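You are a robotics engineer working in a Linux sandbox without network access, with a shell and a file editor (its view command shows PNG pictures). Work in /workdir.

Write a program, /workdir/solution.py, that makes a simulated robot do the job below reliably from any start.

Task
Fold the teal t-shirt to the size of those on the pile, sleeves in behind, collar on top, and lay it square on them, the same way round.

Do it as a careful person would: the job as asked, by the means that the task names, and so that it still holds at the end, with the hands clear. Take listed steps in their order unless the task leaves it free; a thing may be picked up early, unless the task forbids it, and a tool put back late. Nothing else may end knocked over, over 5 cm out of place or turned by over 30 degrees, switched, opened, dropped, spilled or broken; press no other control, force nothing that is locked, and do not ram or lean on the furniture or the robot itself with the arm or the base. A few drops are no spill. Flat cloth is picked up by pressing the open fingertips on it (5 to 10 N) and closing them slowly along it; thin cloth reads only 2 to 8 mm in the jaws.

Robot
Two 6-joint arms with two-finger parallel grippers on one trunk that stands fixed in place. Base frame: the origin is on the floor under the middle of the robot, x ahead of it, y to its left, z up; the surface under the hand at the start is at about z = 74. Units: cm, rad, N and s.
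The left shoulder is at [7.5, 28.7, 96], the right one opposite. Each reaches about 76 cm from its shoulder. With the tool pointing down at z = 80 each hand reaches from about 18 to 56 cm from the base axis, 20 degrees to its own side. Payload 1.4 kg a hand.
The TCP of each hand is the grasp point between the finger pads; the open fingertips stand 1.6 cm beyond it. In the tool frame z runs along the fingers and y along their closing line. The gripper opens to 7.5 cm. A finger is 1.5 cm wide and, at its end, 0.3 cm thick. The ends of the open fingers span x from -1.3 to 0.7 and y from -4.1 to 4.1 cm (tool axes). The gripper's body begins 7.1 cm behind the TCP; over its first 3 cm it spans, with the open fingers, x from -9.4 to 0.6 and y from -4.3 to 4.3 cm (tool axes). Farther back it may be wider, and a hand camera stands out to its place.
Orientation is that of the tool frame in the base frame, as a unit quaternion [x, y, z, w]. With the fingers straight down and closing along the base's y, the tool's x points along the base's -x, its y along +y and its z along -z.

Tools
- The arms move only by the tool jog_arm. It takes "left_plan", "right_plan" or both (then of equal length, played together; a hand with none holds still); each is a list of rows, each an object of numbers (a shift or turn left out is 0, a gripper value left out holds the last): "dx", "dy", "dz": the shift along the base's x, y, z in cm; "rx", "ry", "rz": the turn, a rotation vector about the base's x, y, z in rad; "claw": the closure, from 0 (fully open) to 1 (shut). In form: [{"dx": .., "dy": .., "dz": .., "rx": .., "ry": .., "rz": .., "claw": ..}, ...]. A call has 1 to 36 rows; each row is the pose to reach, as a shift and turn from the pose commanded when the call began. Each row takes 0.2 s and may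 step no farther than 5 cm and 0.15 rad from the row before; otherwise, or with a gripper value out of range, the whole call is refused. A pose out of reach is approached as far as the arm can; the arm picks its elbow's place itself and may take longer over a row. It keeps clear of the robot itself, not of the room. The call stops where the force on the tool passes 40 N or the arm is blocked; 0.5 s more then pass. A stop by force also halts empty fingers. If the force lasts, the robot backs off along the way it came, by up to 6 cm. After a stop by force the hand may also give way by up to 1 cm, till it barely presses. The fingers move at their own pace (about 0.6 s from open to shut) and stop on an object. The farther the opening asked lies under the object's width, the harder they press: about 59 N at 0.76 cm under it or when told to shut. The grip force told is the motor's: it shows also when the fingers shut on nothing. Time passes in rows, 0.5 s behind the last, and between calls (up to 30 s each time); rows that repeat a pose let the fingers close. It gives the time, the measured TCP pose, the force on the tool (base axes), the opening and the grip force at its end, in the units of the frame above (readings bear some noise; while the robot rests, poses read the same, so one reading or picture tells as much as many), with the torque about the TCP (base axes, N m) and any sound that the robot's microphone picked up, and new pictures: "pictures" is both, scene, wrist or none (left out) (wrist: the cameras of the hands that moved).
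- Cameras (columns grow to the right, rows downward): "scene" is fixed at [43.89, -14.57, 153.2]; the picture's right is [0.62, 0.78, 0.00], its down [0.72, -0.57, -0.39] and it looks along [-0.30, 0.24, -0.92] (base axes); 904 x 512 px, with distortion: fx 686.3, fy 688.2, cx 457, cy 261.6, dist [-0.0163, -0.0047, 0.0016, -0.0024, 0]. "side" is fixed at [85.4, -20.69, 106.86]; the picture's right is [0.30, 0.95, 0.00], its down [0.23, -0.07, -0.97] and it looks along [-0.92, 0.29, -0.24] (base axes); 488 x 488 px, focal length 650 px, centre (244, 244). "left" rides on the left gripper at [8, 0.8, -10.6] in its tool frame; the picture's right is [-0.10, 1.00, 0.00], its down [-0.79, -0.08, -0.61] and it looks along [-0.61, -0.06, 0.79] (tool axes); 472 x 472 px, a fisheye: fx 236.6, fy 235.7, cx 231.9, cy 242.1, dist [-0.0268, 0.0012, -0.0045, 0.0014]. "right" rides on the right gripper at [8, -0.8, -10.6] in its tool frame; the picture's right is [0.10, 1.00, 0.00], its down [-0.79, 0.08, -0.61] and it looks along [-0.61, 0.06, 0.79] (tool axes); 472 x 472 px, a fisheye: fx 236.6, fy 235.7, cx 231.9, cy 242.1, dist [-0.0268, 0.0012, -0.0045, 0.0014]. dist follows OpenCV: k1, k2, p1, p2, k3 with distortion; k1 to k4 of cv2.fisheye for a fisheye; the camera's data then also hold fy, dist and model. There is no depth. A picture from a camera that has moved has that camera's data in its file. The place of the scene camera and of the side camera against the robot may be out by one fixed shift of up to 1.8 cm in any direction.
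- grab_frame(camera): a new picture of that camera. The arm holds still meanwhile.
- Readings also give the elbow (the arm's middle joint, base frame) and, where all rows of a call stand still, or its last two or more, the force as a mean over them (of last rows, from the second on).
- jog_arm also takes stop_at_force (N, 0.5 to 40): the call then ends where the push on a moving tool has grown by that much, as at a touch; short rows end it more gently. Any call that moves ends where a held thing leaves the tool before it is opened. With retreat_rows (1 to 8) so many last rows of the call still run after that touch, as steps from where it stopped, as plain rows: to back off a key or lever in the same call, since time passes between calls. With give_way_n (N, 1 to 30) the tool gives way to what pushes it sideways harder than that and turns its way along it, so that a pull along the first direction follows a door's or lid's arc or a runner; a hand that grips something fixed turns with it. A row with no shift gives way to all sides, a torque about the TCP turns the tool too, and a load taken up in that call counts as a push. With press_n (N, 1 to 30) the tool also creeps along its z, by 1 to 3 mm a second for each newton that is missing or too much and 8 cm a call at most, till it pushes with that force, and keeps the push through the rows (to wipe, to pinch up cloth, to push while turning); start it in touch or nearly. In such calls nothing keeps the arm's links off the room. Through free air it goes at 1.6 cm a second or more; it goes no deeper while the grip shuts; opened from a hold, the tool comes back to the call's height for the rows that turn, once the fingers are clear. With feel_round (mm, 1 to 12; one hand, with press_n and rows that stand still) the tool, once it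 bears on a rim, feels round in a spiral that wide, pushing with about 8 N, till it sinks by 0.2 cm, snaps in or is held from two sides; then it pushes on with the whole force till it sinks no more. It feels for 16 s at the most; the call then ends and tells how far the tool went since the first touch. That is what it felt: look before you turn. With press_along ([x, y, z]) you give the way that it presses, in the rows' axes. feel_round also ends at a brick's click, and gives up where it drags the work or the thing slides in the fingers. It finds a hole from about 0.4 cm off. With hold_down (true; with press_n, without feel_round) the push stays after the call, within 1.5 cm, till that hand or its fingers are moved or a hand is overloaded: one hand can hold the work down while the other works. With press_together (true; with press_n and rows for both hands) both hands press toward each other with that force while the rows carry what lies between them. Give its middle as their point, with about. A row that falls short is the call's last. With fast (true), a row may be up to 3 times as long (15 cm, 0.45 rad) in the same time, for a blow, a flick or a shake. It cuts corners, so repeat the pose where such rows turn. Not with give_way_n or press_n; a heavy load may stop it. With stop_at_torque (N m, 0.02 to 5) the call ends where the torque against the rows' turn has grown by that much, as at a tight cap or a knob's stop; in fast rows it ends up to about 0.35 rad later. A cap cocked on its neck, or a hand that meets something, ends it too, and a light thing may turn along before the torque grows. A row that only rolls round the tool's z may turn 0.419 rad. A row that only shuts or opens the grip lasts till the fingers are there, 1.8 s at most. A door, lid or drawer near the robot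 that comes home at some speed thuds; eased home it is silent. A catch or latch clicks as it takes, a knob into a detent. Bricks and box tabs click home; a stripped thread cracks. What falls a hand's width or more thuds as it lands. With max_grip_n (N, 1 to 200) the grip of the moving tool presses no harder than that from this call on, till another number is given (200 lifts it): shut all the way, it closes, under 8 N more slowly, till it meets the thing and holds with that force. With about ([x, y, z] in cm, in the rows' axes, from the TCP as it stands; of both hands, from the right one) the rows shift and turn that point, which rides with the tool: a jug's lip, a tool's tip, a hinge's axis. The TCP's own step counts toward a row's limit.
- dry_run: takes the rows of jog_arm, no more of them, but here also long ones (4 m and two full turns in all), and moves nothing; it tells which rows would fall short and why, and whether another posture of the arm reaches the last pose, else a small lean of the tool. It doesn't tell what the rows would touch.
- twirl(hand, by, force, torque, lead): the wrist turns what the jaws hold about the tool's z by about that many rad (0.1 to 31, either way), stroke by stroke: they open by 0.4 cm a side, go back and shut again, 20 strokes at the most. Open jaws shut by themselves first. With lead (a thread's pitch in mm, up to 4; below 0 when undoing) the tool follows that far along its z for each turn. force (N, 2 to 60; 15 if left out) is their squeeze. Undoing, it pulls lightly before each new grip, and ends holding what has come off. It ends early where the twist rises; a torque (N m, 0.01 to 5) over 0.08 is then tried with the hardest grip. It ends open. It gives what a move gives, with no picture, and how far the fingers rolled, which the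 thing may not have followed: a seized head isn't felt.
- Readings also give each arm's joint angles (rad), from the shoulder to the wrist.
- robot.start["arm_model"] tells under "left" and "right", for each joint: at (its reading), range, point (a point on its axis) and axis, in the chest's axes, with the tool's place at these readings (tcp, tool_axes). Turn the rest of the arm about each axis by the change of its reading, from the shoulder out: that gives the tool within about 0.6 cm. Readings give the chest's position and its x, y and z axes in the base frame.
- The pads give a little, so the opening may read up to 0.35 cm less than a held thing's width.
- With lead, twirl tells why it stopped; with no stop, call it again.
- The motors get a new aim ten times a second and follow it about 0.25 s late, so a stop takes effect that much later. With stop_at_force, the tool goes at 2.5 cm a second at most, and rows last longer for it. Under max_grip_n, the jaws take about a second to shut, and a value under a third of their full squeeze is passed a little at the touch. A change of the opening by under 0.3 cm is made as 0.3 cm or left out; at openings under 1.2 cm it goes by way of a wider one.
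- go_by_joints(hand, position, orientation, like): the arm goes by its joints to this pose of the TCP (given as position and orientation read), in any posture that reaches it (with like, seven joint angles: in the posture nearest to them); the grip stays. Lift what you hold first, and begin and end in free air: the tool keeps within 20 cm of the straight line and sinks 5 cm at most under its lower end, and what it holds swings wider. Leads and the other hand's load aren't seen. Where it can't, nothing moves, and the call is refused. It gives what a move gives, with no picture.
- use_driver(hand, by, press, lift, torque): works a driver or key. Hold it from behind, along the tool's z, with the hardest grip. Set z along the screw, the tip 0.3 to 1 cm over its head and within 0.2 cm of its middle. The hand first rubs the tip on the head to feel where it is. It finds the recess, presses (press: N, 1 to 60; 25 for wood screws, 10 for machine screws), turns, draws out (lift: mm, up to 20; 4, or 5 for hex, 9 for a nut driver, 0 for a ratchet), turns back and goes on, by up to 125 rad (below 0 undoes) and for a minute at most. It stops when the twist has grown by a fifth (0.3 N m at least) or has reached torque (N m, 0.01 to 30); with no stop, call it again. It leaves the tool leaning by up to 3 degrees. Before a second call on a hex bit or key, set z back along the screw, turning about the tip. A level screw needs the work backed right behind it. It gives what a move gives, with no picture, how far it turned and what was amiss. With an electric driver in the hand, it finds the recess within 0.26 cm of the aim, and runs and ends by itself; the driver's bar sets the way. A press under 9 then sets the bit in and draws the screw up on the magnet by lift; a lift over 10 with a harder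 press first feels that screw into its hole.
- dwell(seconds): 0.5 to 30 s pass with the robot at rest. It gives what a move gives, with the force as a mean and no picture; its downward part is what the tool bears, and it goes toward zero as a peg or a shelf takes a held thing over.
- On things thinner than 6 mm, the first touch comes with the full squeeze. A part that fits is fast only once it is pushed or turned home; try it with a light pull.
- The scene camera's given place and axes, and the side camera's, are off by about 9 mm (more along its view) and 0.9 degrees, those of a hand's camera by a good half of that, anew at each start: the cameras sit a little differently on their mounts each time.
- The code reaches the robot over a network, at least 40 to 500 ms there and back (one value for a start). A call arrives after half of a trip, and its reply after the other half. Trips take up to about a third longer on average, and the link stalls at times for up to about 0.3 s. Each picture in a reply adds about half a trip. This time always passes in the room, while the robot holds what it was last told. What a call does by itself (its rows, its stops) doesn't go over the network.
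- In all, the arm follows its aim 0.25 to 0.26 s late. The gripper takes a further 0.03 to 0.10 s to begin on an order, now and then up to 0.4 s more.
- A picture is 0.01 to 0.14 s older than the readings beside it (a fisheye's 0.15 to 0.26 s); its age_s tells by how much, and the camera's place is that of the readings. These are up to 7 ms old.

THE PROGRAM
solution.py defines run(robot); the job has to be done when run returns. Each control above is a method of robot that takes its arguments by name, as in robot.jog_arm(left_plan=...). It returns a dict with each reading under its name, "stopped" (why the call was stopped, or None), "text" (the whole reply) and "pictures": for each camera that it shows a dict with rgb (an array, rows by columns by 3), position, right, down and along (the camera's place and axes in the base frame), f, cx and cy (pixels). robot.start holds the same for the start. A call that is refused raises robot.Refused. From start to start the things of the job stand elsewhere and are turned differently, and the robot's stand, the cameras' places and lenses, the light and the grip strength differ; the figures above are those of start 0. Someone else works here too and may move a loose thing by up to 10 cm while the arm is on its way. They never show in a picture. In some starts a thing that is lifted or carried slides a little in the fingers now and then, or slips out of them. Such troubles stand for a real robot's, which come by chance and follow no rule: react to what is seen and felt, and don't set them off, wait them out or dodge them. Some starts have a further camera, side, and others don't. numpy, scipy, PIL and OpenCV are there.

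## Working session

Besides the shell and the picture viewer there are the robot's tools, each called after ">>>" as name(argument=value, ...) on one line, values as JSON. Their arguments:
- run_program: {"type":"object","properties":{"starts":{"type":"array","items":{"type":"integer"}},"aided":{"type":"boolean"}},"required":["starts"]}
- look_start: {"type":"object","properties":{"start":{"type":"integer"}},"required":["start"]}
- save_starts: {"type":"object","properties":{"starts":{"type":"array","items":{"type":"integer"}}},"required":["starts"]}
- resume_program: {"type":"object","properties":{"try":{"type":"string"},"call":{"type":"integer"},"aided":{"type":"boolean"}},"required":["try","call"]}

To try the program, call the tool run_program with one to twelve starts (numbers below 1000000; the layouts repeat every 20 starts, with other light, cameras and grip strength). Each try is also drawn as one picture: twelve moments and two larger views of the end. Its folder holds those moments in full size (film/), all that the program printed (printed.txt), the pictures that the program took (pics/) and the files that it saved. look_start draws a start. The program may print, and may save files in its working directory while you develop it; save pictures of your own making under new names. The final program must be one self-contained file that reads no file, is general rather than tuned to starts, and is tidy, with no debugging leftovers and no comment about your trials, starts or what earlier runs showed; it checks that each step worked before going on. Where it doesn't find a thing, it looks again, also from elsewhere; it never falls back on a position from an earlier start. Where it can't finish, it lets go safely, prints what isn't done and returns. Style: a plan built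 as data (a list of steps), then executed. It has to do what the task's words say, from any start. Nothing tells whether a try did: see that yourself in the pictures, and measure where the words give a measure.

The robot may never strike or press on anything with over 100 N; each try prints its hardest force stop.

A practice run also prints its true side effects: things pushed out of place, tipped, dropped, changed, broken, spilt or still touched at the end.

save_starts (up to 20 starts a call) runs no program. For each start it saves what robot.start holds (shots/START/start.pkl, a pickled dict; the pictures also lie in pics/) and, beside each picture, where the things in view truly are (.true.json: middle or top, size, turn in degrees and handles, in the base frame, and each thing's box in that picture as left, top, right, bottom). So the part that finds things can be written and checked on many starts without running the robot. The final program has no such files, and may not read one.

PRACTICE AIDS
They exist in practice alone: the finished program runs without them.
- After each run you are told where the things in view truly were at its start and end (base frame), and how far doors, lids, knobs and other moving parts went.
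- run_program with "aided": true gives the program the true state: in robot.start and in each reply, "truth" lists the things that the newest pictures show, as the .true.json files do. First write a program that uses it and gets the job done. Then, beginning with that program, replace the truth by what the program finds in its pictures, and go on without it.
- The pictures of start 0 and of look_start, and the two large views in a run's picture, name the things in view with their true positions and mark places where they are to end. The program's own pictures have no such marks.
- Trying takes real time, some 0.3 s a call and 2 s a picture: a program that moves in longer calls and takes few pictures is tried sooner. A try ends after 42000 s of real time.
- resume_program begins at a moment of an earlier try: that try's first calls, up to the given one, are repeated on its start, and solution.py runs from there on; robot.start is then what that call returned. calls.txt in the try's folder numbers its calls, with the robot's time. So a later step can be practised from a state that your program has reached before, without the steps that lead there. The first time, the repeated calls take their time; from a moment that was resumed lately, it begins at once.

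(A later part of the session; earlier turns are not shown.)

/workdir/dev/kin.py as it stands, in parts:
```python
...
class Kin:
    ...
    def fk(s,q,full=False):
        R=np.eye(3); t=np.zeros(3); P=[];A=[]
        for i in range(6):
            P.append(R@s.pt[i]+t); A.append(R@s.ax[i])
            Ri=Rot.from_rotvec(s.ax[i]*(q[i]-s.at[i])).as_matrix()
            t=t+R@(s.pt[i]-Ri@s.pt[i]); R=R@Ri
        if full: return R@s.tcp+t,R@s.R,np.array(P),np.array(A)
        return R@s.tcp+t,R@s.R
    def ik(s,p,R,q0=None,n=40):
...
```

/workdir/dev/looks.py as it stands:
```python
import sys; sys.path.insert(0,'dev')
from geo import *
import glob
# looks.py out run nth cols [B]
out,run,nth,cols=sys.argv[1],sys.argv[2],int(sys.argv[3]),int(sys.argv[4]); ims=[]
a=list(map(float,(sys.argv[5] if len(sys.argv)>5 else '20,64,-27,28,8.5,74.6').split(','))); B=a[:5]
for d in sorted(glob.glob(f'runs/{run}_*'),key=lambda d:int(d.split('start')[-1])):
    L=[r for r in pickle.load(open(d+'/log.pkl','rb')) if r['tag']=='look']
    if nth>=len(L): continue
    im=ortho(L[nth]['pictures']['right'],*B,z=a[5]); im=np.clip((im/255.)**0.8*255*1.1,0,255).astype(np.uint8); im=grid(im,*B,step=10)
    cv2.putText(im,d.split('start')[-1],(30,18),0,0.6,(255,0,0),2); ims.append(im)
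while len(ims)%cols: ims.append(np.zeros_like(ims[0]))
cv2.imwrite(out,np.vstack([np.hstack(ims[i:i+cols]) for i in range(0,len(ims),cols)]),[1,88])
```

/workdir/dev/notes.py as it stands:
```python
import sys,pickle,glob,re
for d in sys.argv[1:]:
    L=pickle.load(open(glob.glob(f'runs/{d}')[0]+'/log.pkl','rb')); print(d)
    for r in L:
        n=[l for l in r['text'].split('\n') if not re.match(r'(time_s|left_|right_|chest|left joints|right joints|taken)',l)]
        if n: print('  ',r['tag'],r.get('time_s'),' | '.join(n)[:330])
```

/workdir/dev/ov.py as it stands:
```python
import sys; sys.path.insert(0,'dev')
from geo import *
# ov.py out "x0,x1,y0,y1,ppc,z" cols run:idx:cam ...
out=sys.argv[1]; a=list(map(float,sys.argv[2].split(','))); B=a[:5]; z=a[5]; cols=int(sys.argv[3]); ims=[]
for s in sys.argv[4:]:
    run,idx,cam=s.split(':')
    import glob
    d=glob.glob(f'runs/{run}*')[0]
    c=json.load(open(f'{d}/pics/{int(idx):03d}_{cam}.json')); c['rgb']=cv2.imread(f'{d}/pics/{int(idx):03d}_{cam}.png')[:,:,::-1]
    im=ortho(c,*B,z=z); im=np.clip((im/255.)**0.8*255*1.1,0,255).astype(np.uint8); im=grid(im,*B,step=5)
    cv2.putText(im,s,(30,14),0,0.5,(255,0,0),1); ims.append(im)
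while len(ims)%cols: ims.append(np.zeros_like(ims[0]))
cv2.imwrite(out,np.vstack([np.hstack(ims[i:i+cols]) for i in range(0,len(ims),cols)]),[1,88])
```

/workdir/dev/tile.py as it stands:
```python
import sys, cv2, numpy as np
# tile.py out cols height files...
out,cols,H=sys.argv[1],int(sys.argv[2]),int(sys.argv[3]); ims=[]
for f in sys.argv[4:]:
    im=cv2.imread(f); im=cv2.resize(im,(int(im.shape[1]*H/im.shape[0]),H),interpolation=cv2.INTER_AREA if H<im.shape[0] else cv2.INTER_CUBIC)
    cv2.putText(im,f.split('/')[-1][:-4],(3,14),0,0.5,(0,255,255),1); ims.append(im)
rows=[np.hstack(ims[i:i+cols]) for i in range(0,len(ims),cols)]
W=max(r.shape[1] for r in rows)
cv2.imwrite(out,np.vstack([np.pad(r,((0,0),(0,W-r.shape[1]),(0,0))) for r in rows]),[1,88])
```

View /workdir/view/a.jpg

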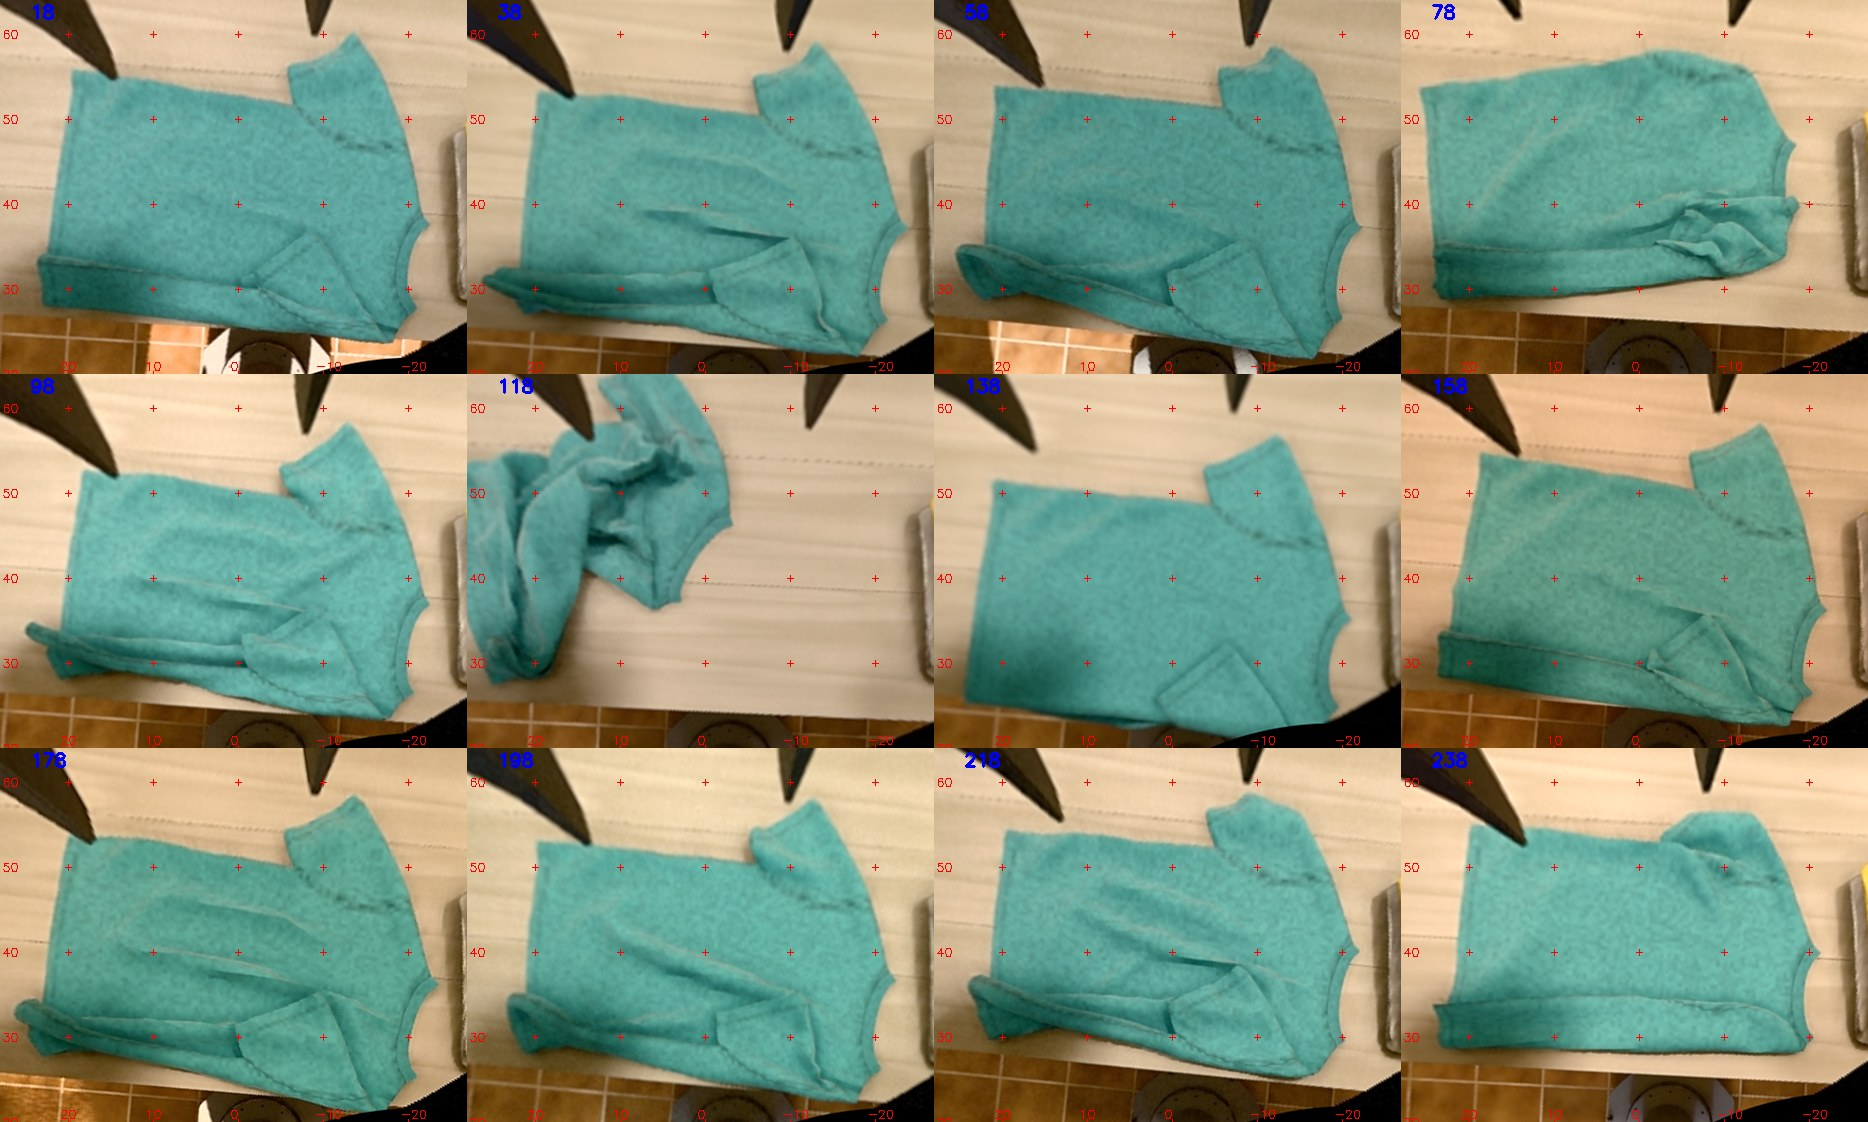

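View /workdir/view/b.jpg

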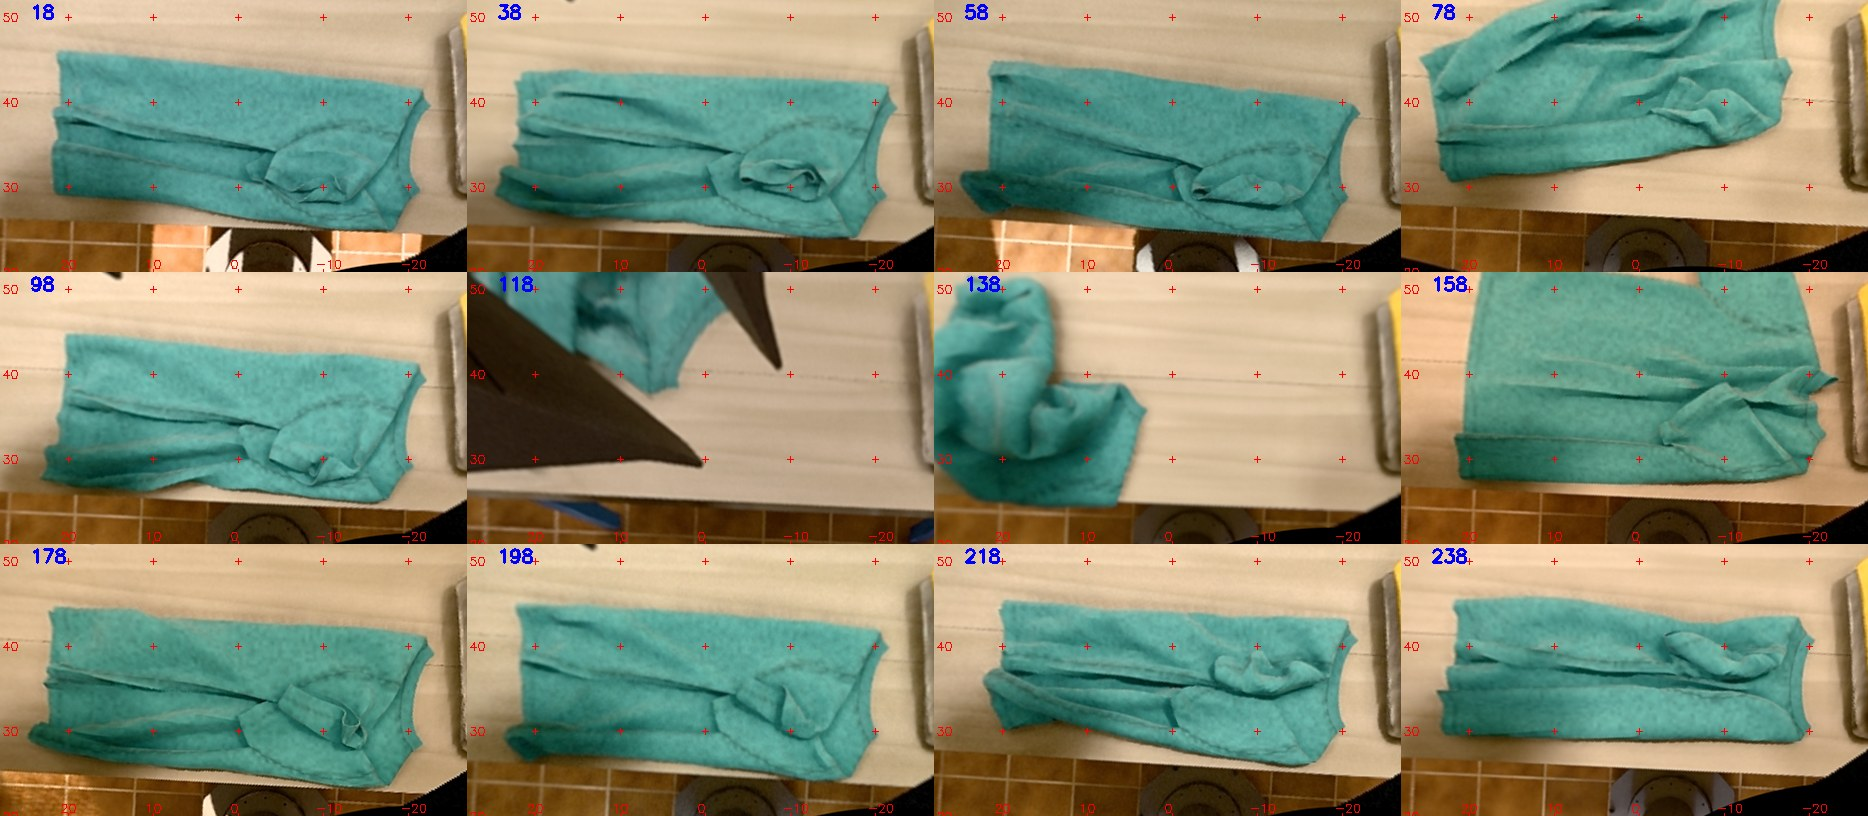

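View /workdir/view/c.jpg

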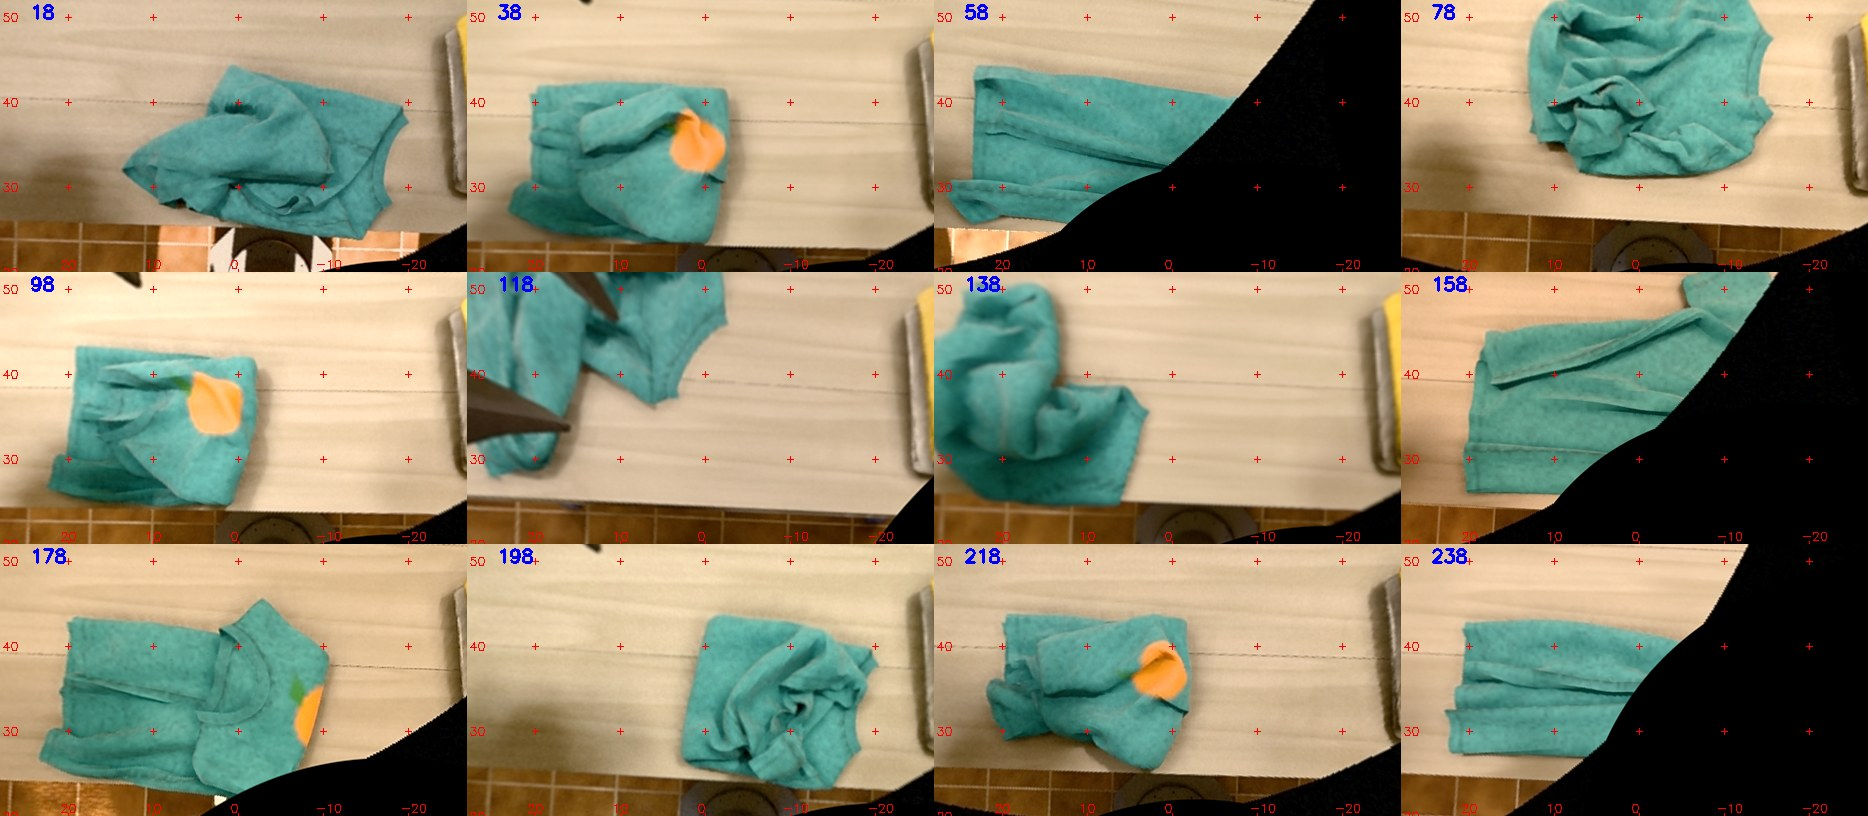

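```bash
cd /workdir
cat > dev/fit1.py <<'E'
import sys; sys.path.insert(0,'dev')
from kin import *
import glob,re
s=pickle.load(open('shots/18/start.pkl','rb'))
K={h:Kin(s['arm_model'][h]) for h in ('left','right')}
np.set_printoptions(precision=3,suppress=True,linewidth=200)
for d in ['runs/004_start18','runs/004_start16','runs/005_start18','runs/005_start98']:
    L=pickle.load(open(d+'/log.pkl','rb')); print(d); prev={h:None for h in K}
    for r in L:
        if 'cmd' not in r: continue
        if 'reach' in r['text'] or r['stopped']: break
        for h in K:
            qm=np.array(r[h+'_joint angles'])[[0,1,3,4,5,6]]
            pm=np.array(r[h+'_position']); Rm=Rot.from_quat(r[h+'_orientation']).as_matrix()
            q1,_=K[h].ik(pm,Rm,qm); qc,e=K[h].ik(*r['cmd'][h],qm)
            p,R,Pj,A=K[h].fk(q1,True); J=np.cross(A,p-Pj)
            print(f"{r['tag']:8s}",h[0],'fkerr',np.round(K[h].fk(qm)[0]-pm,2),'dq',(q1-qc),'dir',np.sign(qc-prev[h]).astype(int) if prev[h] is not None else '', 'tau',np.round(J@np.array(r[h+'_wrist_force'])/100,1) if 'pinch' in r['tag'] else '')
            prev[h]=qc
E
python3 dev/fit1.py
```

```text
runs/004_start18
over     l fkerr [-0.01  0.02  0.04] dq [-0.001 -0.031  0.027  0.013  0.015  0.024] dir  tau 
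over     r fkerr [-0.01  0.03  0.01] dq [ 0.009 -0.02   0.017  0.025 -0.01   0.024] dir  tau 
pinch    l fkerr [ 0.01 -0.    0.01] dq [ 0.    -0.037 -0.016  0.047  0.013  0.014] dir [-1  1  1 -1 -1 -1] tau [-0.1 -2.5 -1.2  0.1  0.3 -0. ]
pinch    r fkerr [-0.03  0.   -0.02] dq [ 0.007 -0.037 -0.025  0.002  0.011  0.01 ] dir [-1  1  1 -1 -1 -1] tau [ 0.3 -3.2 -1.8 -0.1  0.2 -0. ]
lift     l fkerr [-0.03  0.    0.03] dq [ 0.008 -0.027  0.042  0.022 -0.024  0.011] dir [ 1 -1 -1 -1  1 -1] tau 
lift     r fkerr [ 0.02 -0.   -0.02] dq [ 0.009  0.021  0.025  0.038 -0.022  0.014] dir [-1 -1 -1  1  1 -1] tau 
lay      l fkerr [-0.01  0.01 -0.01] dq [-0.007 -0.005 -0.016  0.     0.001 -0.018] dir [ 1 -1  1 -1 -1  1] tau 
lay      r fkerr [-0.   -0.02 -0.01] dq [ 0.001 -0.018 -0.018  0.015  0.    -0.016] dir [ 1  1  1 -1 -1  1] tau 
fold     l fkerr [ 0.03 -0.01 -0.01] dq [ 0.003  0.011  0.026 -0.045 -0.     0.006] dir [-1  1 -1  1 -1 -1] tau 
fold     r fkerr [ 0.03 -0.01  0.  ] dq [-0.008  0.018  0.024 -0.053 -0.    -0.013] dir [-1 -1 -1  1  1 -1] tau 
park     l fkerr [ 0.01 -0.   -0.  ] dq [ 0.003  0.009  0.007 -0.03   0.014  0.021] dir [-1 -1 -1  1 -1 -1] tau 
park     r fkerr [ 0.01  0.05 -0.02] dq [-0.003 -0.019  0.019 -0.043  0.018  0.012] dir [-1  1 -1  1  1 -1] tau 
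runs/004_start16
over     l fkerr [ 0.05 -0.02 -0.01] dq [-0.001 -0.016 -0.01   0.011  0.016  0.013] dir  tau 
over     r fkerr [-0.   -0.04 -0.04] dq [-0.008  0.023 -0.01   0.022 -0.013  0.018] dir  tau 
pinch    l fkerr [-0.    0.03 -0.03] dq [ 0.002 -0.05  -0.012  0.086  0.015  0.01 ] dir [ 1  1  1 -1  1 -1] tau [ 0.2 -3.9 -1.1  1.   0.4  0.1]
pinch    r fkerr [ 0.    0.01 -0.  ] dq [ 0.005 -0.059 -0.014  0.047  0.065  0.01 ] dir [ 1  1  1 -1 -1  1] tau [ 0.1 -3.5 -1.6  0.5  0.6 -0. ]
lift     l fkerr [-0.02 -0.02  0.03] dq [ 0.004 -0.014  0.035  0.014 -0.031  0.007] dir [-1 -1 -1  1  1 -1] tau 
lift     r fkerr [-0.03  0.03  0.02] dq [ 0.011 -0.011  0.028  0.023 -0.016  0.016] dir [-1 -1 -1  1  1 -1] tau 
lay      l fkerr [-0.02 -0.   -0.04] dq [-0.005 -0.01  -0.017  0.015  0.011 -0.013] dir [ 1 -1  1 -1 -1  1] tau 
lay      r fkerr [-0.06 -0.04 -0.01] dq [-0.011 -0.01  -0.024  0.02   0.002 -0.027] dir [ 1  1  1 -1 -1  1] tau 
fold     l fkerr [ 0.01 -0.01  0.02] dq [-0.001  0.024  0.01  -0.04   0.007  0.008] dir [-1  1 -1  1 -1 -1] tau 
fold     r fkerr [ 0.01 -0.01 -0.01] dq [-0.011  0.032  0.005 -0.05   0.    -0.017] dir [ 1 -1 -1  1  1  1] tau 
park     l fkerr [ 0.   -0.03 -0.03] dq [-0.007 -0.024  0.026 -0.039  0.018  0.015] dir [-1 -1 -1  1 -1 -1] tau 
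park     r fkerr [ 0.02  0.04 -0.01] dq [-0.    -0.023  0.024 -0.054  0.009  0.02 ] dir [-1  1 -1  1  1 -1] tau 
runs/005_start18
over     l fkerr [-0.03 -0.01 -0.02] dq [-0.001 -0.023  0.011  0.023  0.014  0.013] dir  tau 
over     r fkerr [ 0.03  0.02 -0.  ] dq [ 0.008 -0.023 -0.005  0.022 -0.011  0.015] dir  tau 
pinch    l fkerr [ 0.03 -0.03  0.04] dq [-0.    -0.036 -0.003  0.024  0.011  0.008] dir [-1  1  1 -1 -1 -1] tau [-0.1 -1.2 -0.   0.6  0.2  0.1]
pinch    r fkerr [ 0.01 -0.03 -0.02] dq [ 0.005 -0.035 -0.017  0.018 -0.002  0.007] dir [-1  1  1 -1 -1 -1] tau [ 0.3 -2.7 -1.7 -0.2  0.2 -0. ]
lift     l fkerr [-0.02 -0.05 -0.02] dq [ 0.005 -0.025  0.018  0.028 -0.02   0.016] dir [ 1 -1 -1 -1  1 -1] tau 
lift     r fkerr [ 0.   -0.   -0.05] dq [ 0.003 -0.011  0.019  0.033 -0.028  0.012] dir [ 1 -1 -1  1  1  1] tau 
lay      l fkerr [-0.03  0.05 -0.03] dq [ 0.012 -0.021  0.021  0.015 -0.003  0.02 ] dir [ 1  1  1 -1 -1  1] tau 
lay      r fkerr [0.02 0.01 0.  ] dq [-0.001 -0.017 -0.018  0.01   0.007 -0.013] dir [ 1  1  1 -1 -1  1] tau 
release  l fkerr [-0.01  0.02 -0.03] dq [ 0.005  0.016  0.025 -0.038 -0.001  0.008] dir [-1 -1 -1  1 -1 -1] tau 
release  r fkerr [ 0.    0.02 -0.02] dq [ 0.004  0.014  0.023 -0.04   0.004  0.001] dir [ 1 -1 -1  1 -1  1] tau 
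runs/005_start98
over     l fkerr [-0.01 -0.02 -0.02] dq [ 0.005 -0.022  0.013  0.015 -0.008  0.018] dir  tau 
over     r fkerr [0.01 0.03 0.02] dq [ 0.005 -0.026  0.024  0.02  -0.013  0.006] dir  tau 
pinch    l fkerr [-0.04  0.03 -0.03] dq [ 0.004 -0.032 -0.015  0.053 -0.011  0.015] dir [ 1  1  1 -1 -1 -1] tau [ 1.  -2.2 -0.9  0.3 -0.2  0.1]
pinch    r fkerr [-0.   -0.05 -0.01] dq [ 0.005 -0.041 -0.011  0.026 -0.004  0.006] dir [ 1  1  1 -1 -1 -1] tau [-0.  -1.7 -0.4  0.5  0.2  0.1]
lift     l fkerr [ 0.    0.05 -0.04] dq [ 0.004 -0.007 -0.001  0.034 -0.033  0.015] dir [ 1 -1 -1 -1  1 -1] tau 
lift     r fkerr [-0.01  0.05  0.02] dq [ 0.006 -0.021  0.023  0.022 -0.031  0.014] dir [ 1 -1 -1  1  1  1] tau 
lay      l fkerr [-0.04  0.    0.01] dq [ 0.012  0.    -0.016 -0.002 -0.014  0.013] dir [ 1  1  1 -1 -1  1] tau 
lay      r fkerr [-0.02 -0.01 -0.02] dq [ 0.007 -0.025 -0.014  0.023  0.013 -0.012] dir [ 1  1  1 -1 -1  1] tau 
release  l fkerr [-0.04 -0.04  0.01] dq [ 0.002  0.022  0.016 -0.035 -0.014  0.007] dir [-1 -1 -1  1  1 -1] tau 
release  r fkerr [ 0.02 -0.03  0.  ] dq [ 0.003  0.019  0.024 -0.039  0.008  0.004] dir [ 1 -1 -1  1 -1  1] tau 
```

```bash
cd /workdir && ls -la . dev runs view | head -120
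```

```text
.:
total 52
drwxr-xr-x  9 agent agent  4096 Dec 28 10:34 .
drwxr-xr-x 22 root  root   4096 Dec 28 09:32 ..
drwxr-xr-x  2 agent agent  4096 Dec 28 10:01 __pycache__
drwxr-xr-x  2 agent agent  4096 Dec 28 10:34 dev
drwxr-xr-x  2 agent agent  4096 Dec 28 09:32 pics
drwxr-xr-x 18 agent agent  4096 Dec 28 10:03 runs
drwxr-xr-x 22 agent agent  4096 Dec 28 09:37 shots
-rw-r--r--  1 agent agent 11925 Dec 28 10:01 solution.py
drwxr-xr-x  3 agent agent  4096 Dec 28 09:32 start0
drwxr-xr-x  2 agent agent  4096 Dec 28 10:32 view

dev:
total 76
drwxr-xr-x 2 agent agent 4096 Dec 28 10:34 .
drwxr-xr-x 9 agent agent 4096 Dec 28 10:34 ..
-rw-r--r-- 1 agent agent  677 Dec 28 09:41 e1.py
-rw-r--r-- 1 agent agent 1410 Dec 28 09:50 e2.py
-rw-r--r-- 1 agent agent 6877 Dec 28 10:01 e3.py
-rw-r--r-- 1 agent agent 1075 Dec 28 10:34 fit1.py
-rw-r--r-- 1 agent agent 1722 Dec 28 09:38 geo.py
-rw-r--r-- 1 agent agent 2089 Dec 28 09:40 kin.py
-rw-r--r-- 1 agent agent 5048 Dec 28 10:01 lib.py
-rw-r--r-- 1 agent agent  839 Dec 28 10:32 looks.py
-rw-r--r-- 1 agent agent 1130 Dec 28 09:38 mont.py
-rw-r--r-- 1 agent agent  339 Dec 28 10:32 notes.py
-rw-r--r-- 1 agent agent  495 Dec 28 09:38 o1.py
-rw-r--r-- 1 agent agent  335 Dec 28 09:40 o2.py
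-rw-r--r-- 1 agent agent  766 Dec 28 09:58 ov.py
-rw-r--r-- 1 agent agent  862 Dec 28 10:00 r1.py
-rw-r--r-- 1 agent agent  567 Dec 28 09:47 tile.py

runs:
total 72
drwxr-xr-x 18 agent agent 4096 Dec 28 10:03 .
drwxr-xr-x  9 agent agent 4096 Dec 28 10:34 ..
drwxr-xr-x  3 agent agent 4096 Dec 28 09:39 002_start1
drwxr-xr-x  4 agent agent 4096 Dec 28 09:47 003_start18
drwxr-xr-x  4 agent agent 4096 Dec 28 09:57 004_start16
drwxr-xr-x  4 agent agent 4096 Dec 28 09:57 004_start18
drwxr-xr-x  4 agent agent 4096 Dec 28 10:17 005_start118
drwxr-xr-x  4 agent agent 4096 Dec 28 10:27 005_start138
drwxr-xr-x  4 agent agent 4096 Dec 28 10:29 005_start158
drwxr-xr-x  4 agent agent 4096 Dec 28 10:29 005_start178
drwxr-xr-x  4 agent agent 4096 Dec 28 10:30 005_start18
drwxr-xr-x  4 agent agent 4096 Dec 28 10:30 005_start198
drwxr-xr-x  4 agent agent 4096 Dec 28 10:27 005_start218
drwxr-xr-x  4 agent agent 4096 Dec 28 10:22 005_start238
drwxr-xr-x  4 agent agent 4096 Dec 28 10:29 005_start38
drwxr-xr-x  4 agent agent 4096 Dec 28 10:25 005_start58
drwxr-xr-x  4 agent agent 4096 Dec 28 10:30 005_start78
drwxr-xr-x  4 agent agent 4096 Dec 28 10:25 005_start98

view:
total 4220
drwxr-xr-x 2 agent agent   4096 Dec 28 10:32 .
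drwxr-xr-x 9 agent agent   4096 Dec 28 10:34 ..
-rw-r--r-- 1 agent agent 338074 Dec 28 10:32 a.jpg
-rw-r--r-- 1 agent agent 263076 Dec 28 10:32 b.jpg
-rw-r--r-- 1 agent agent 239155 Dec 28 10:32 c.jpg
-rw-r--r-- 1 agent agent 902667 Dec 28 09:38 m_left.jpg
-rw-r--r-- 1 agent agent 918929 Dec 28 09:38 m_right.jpg
-rw-r--r-- 1 agent agent 792923 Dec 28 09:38 m_scene.jpg
-rw-r--r-- 1 agent agent 840455 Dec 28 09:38 m_side.jpg
```

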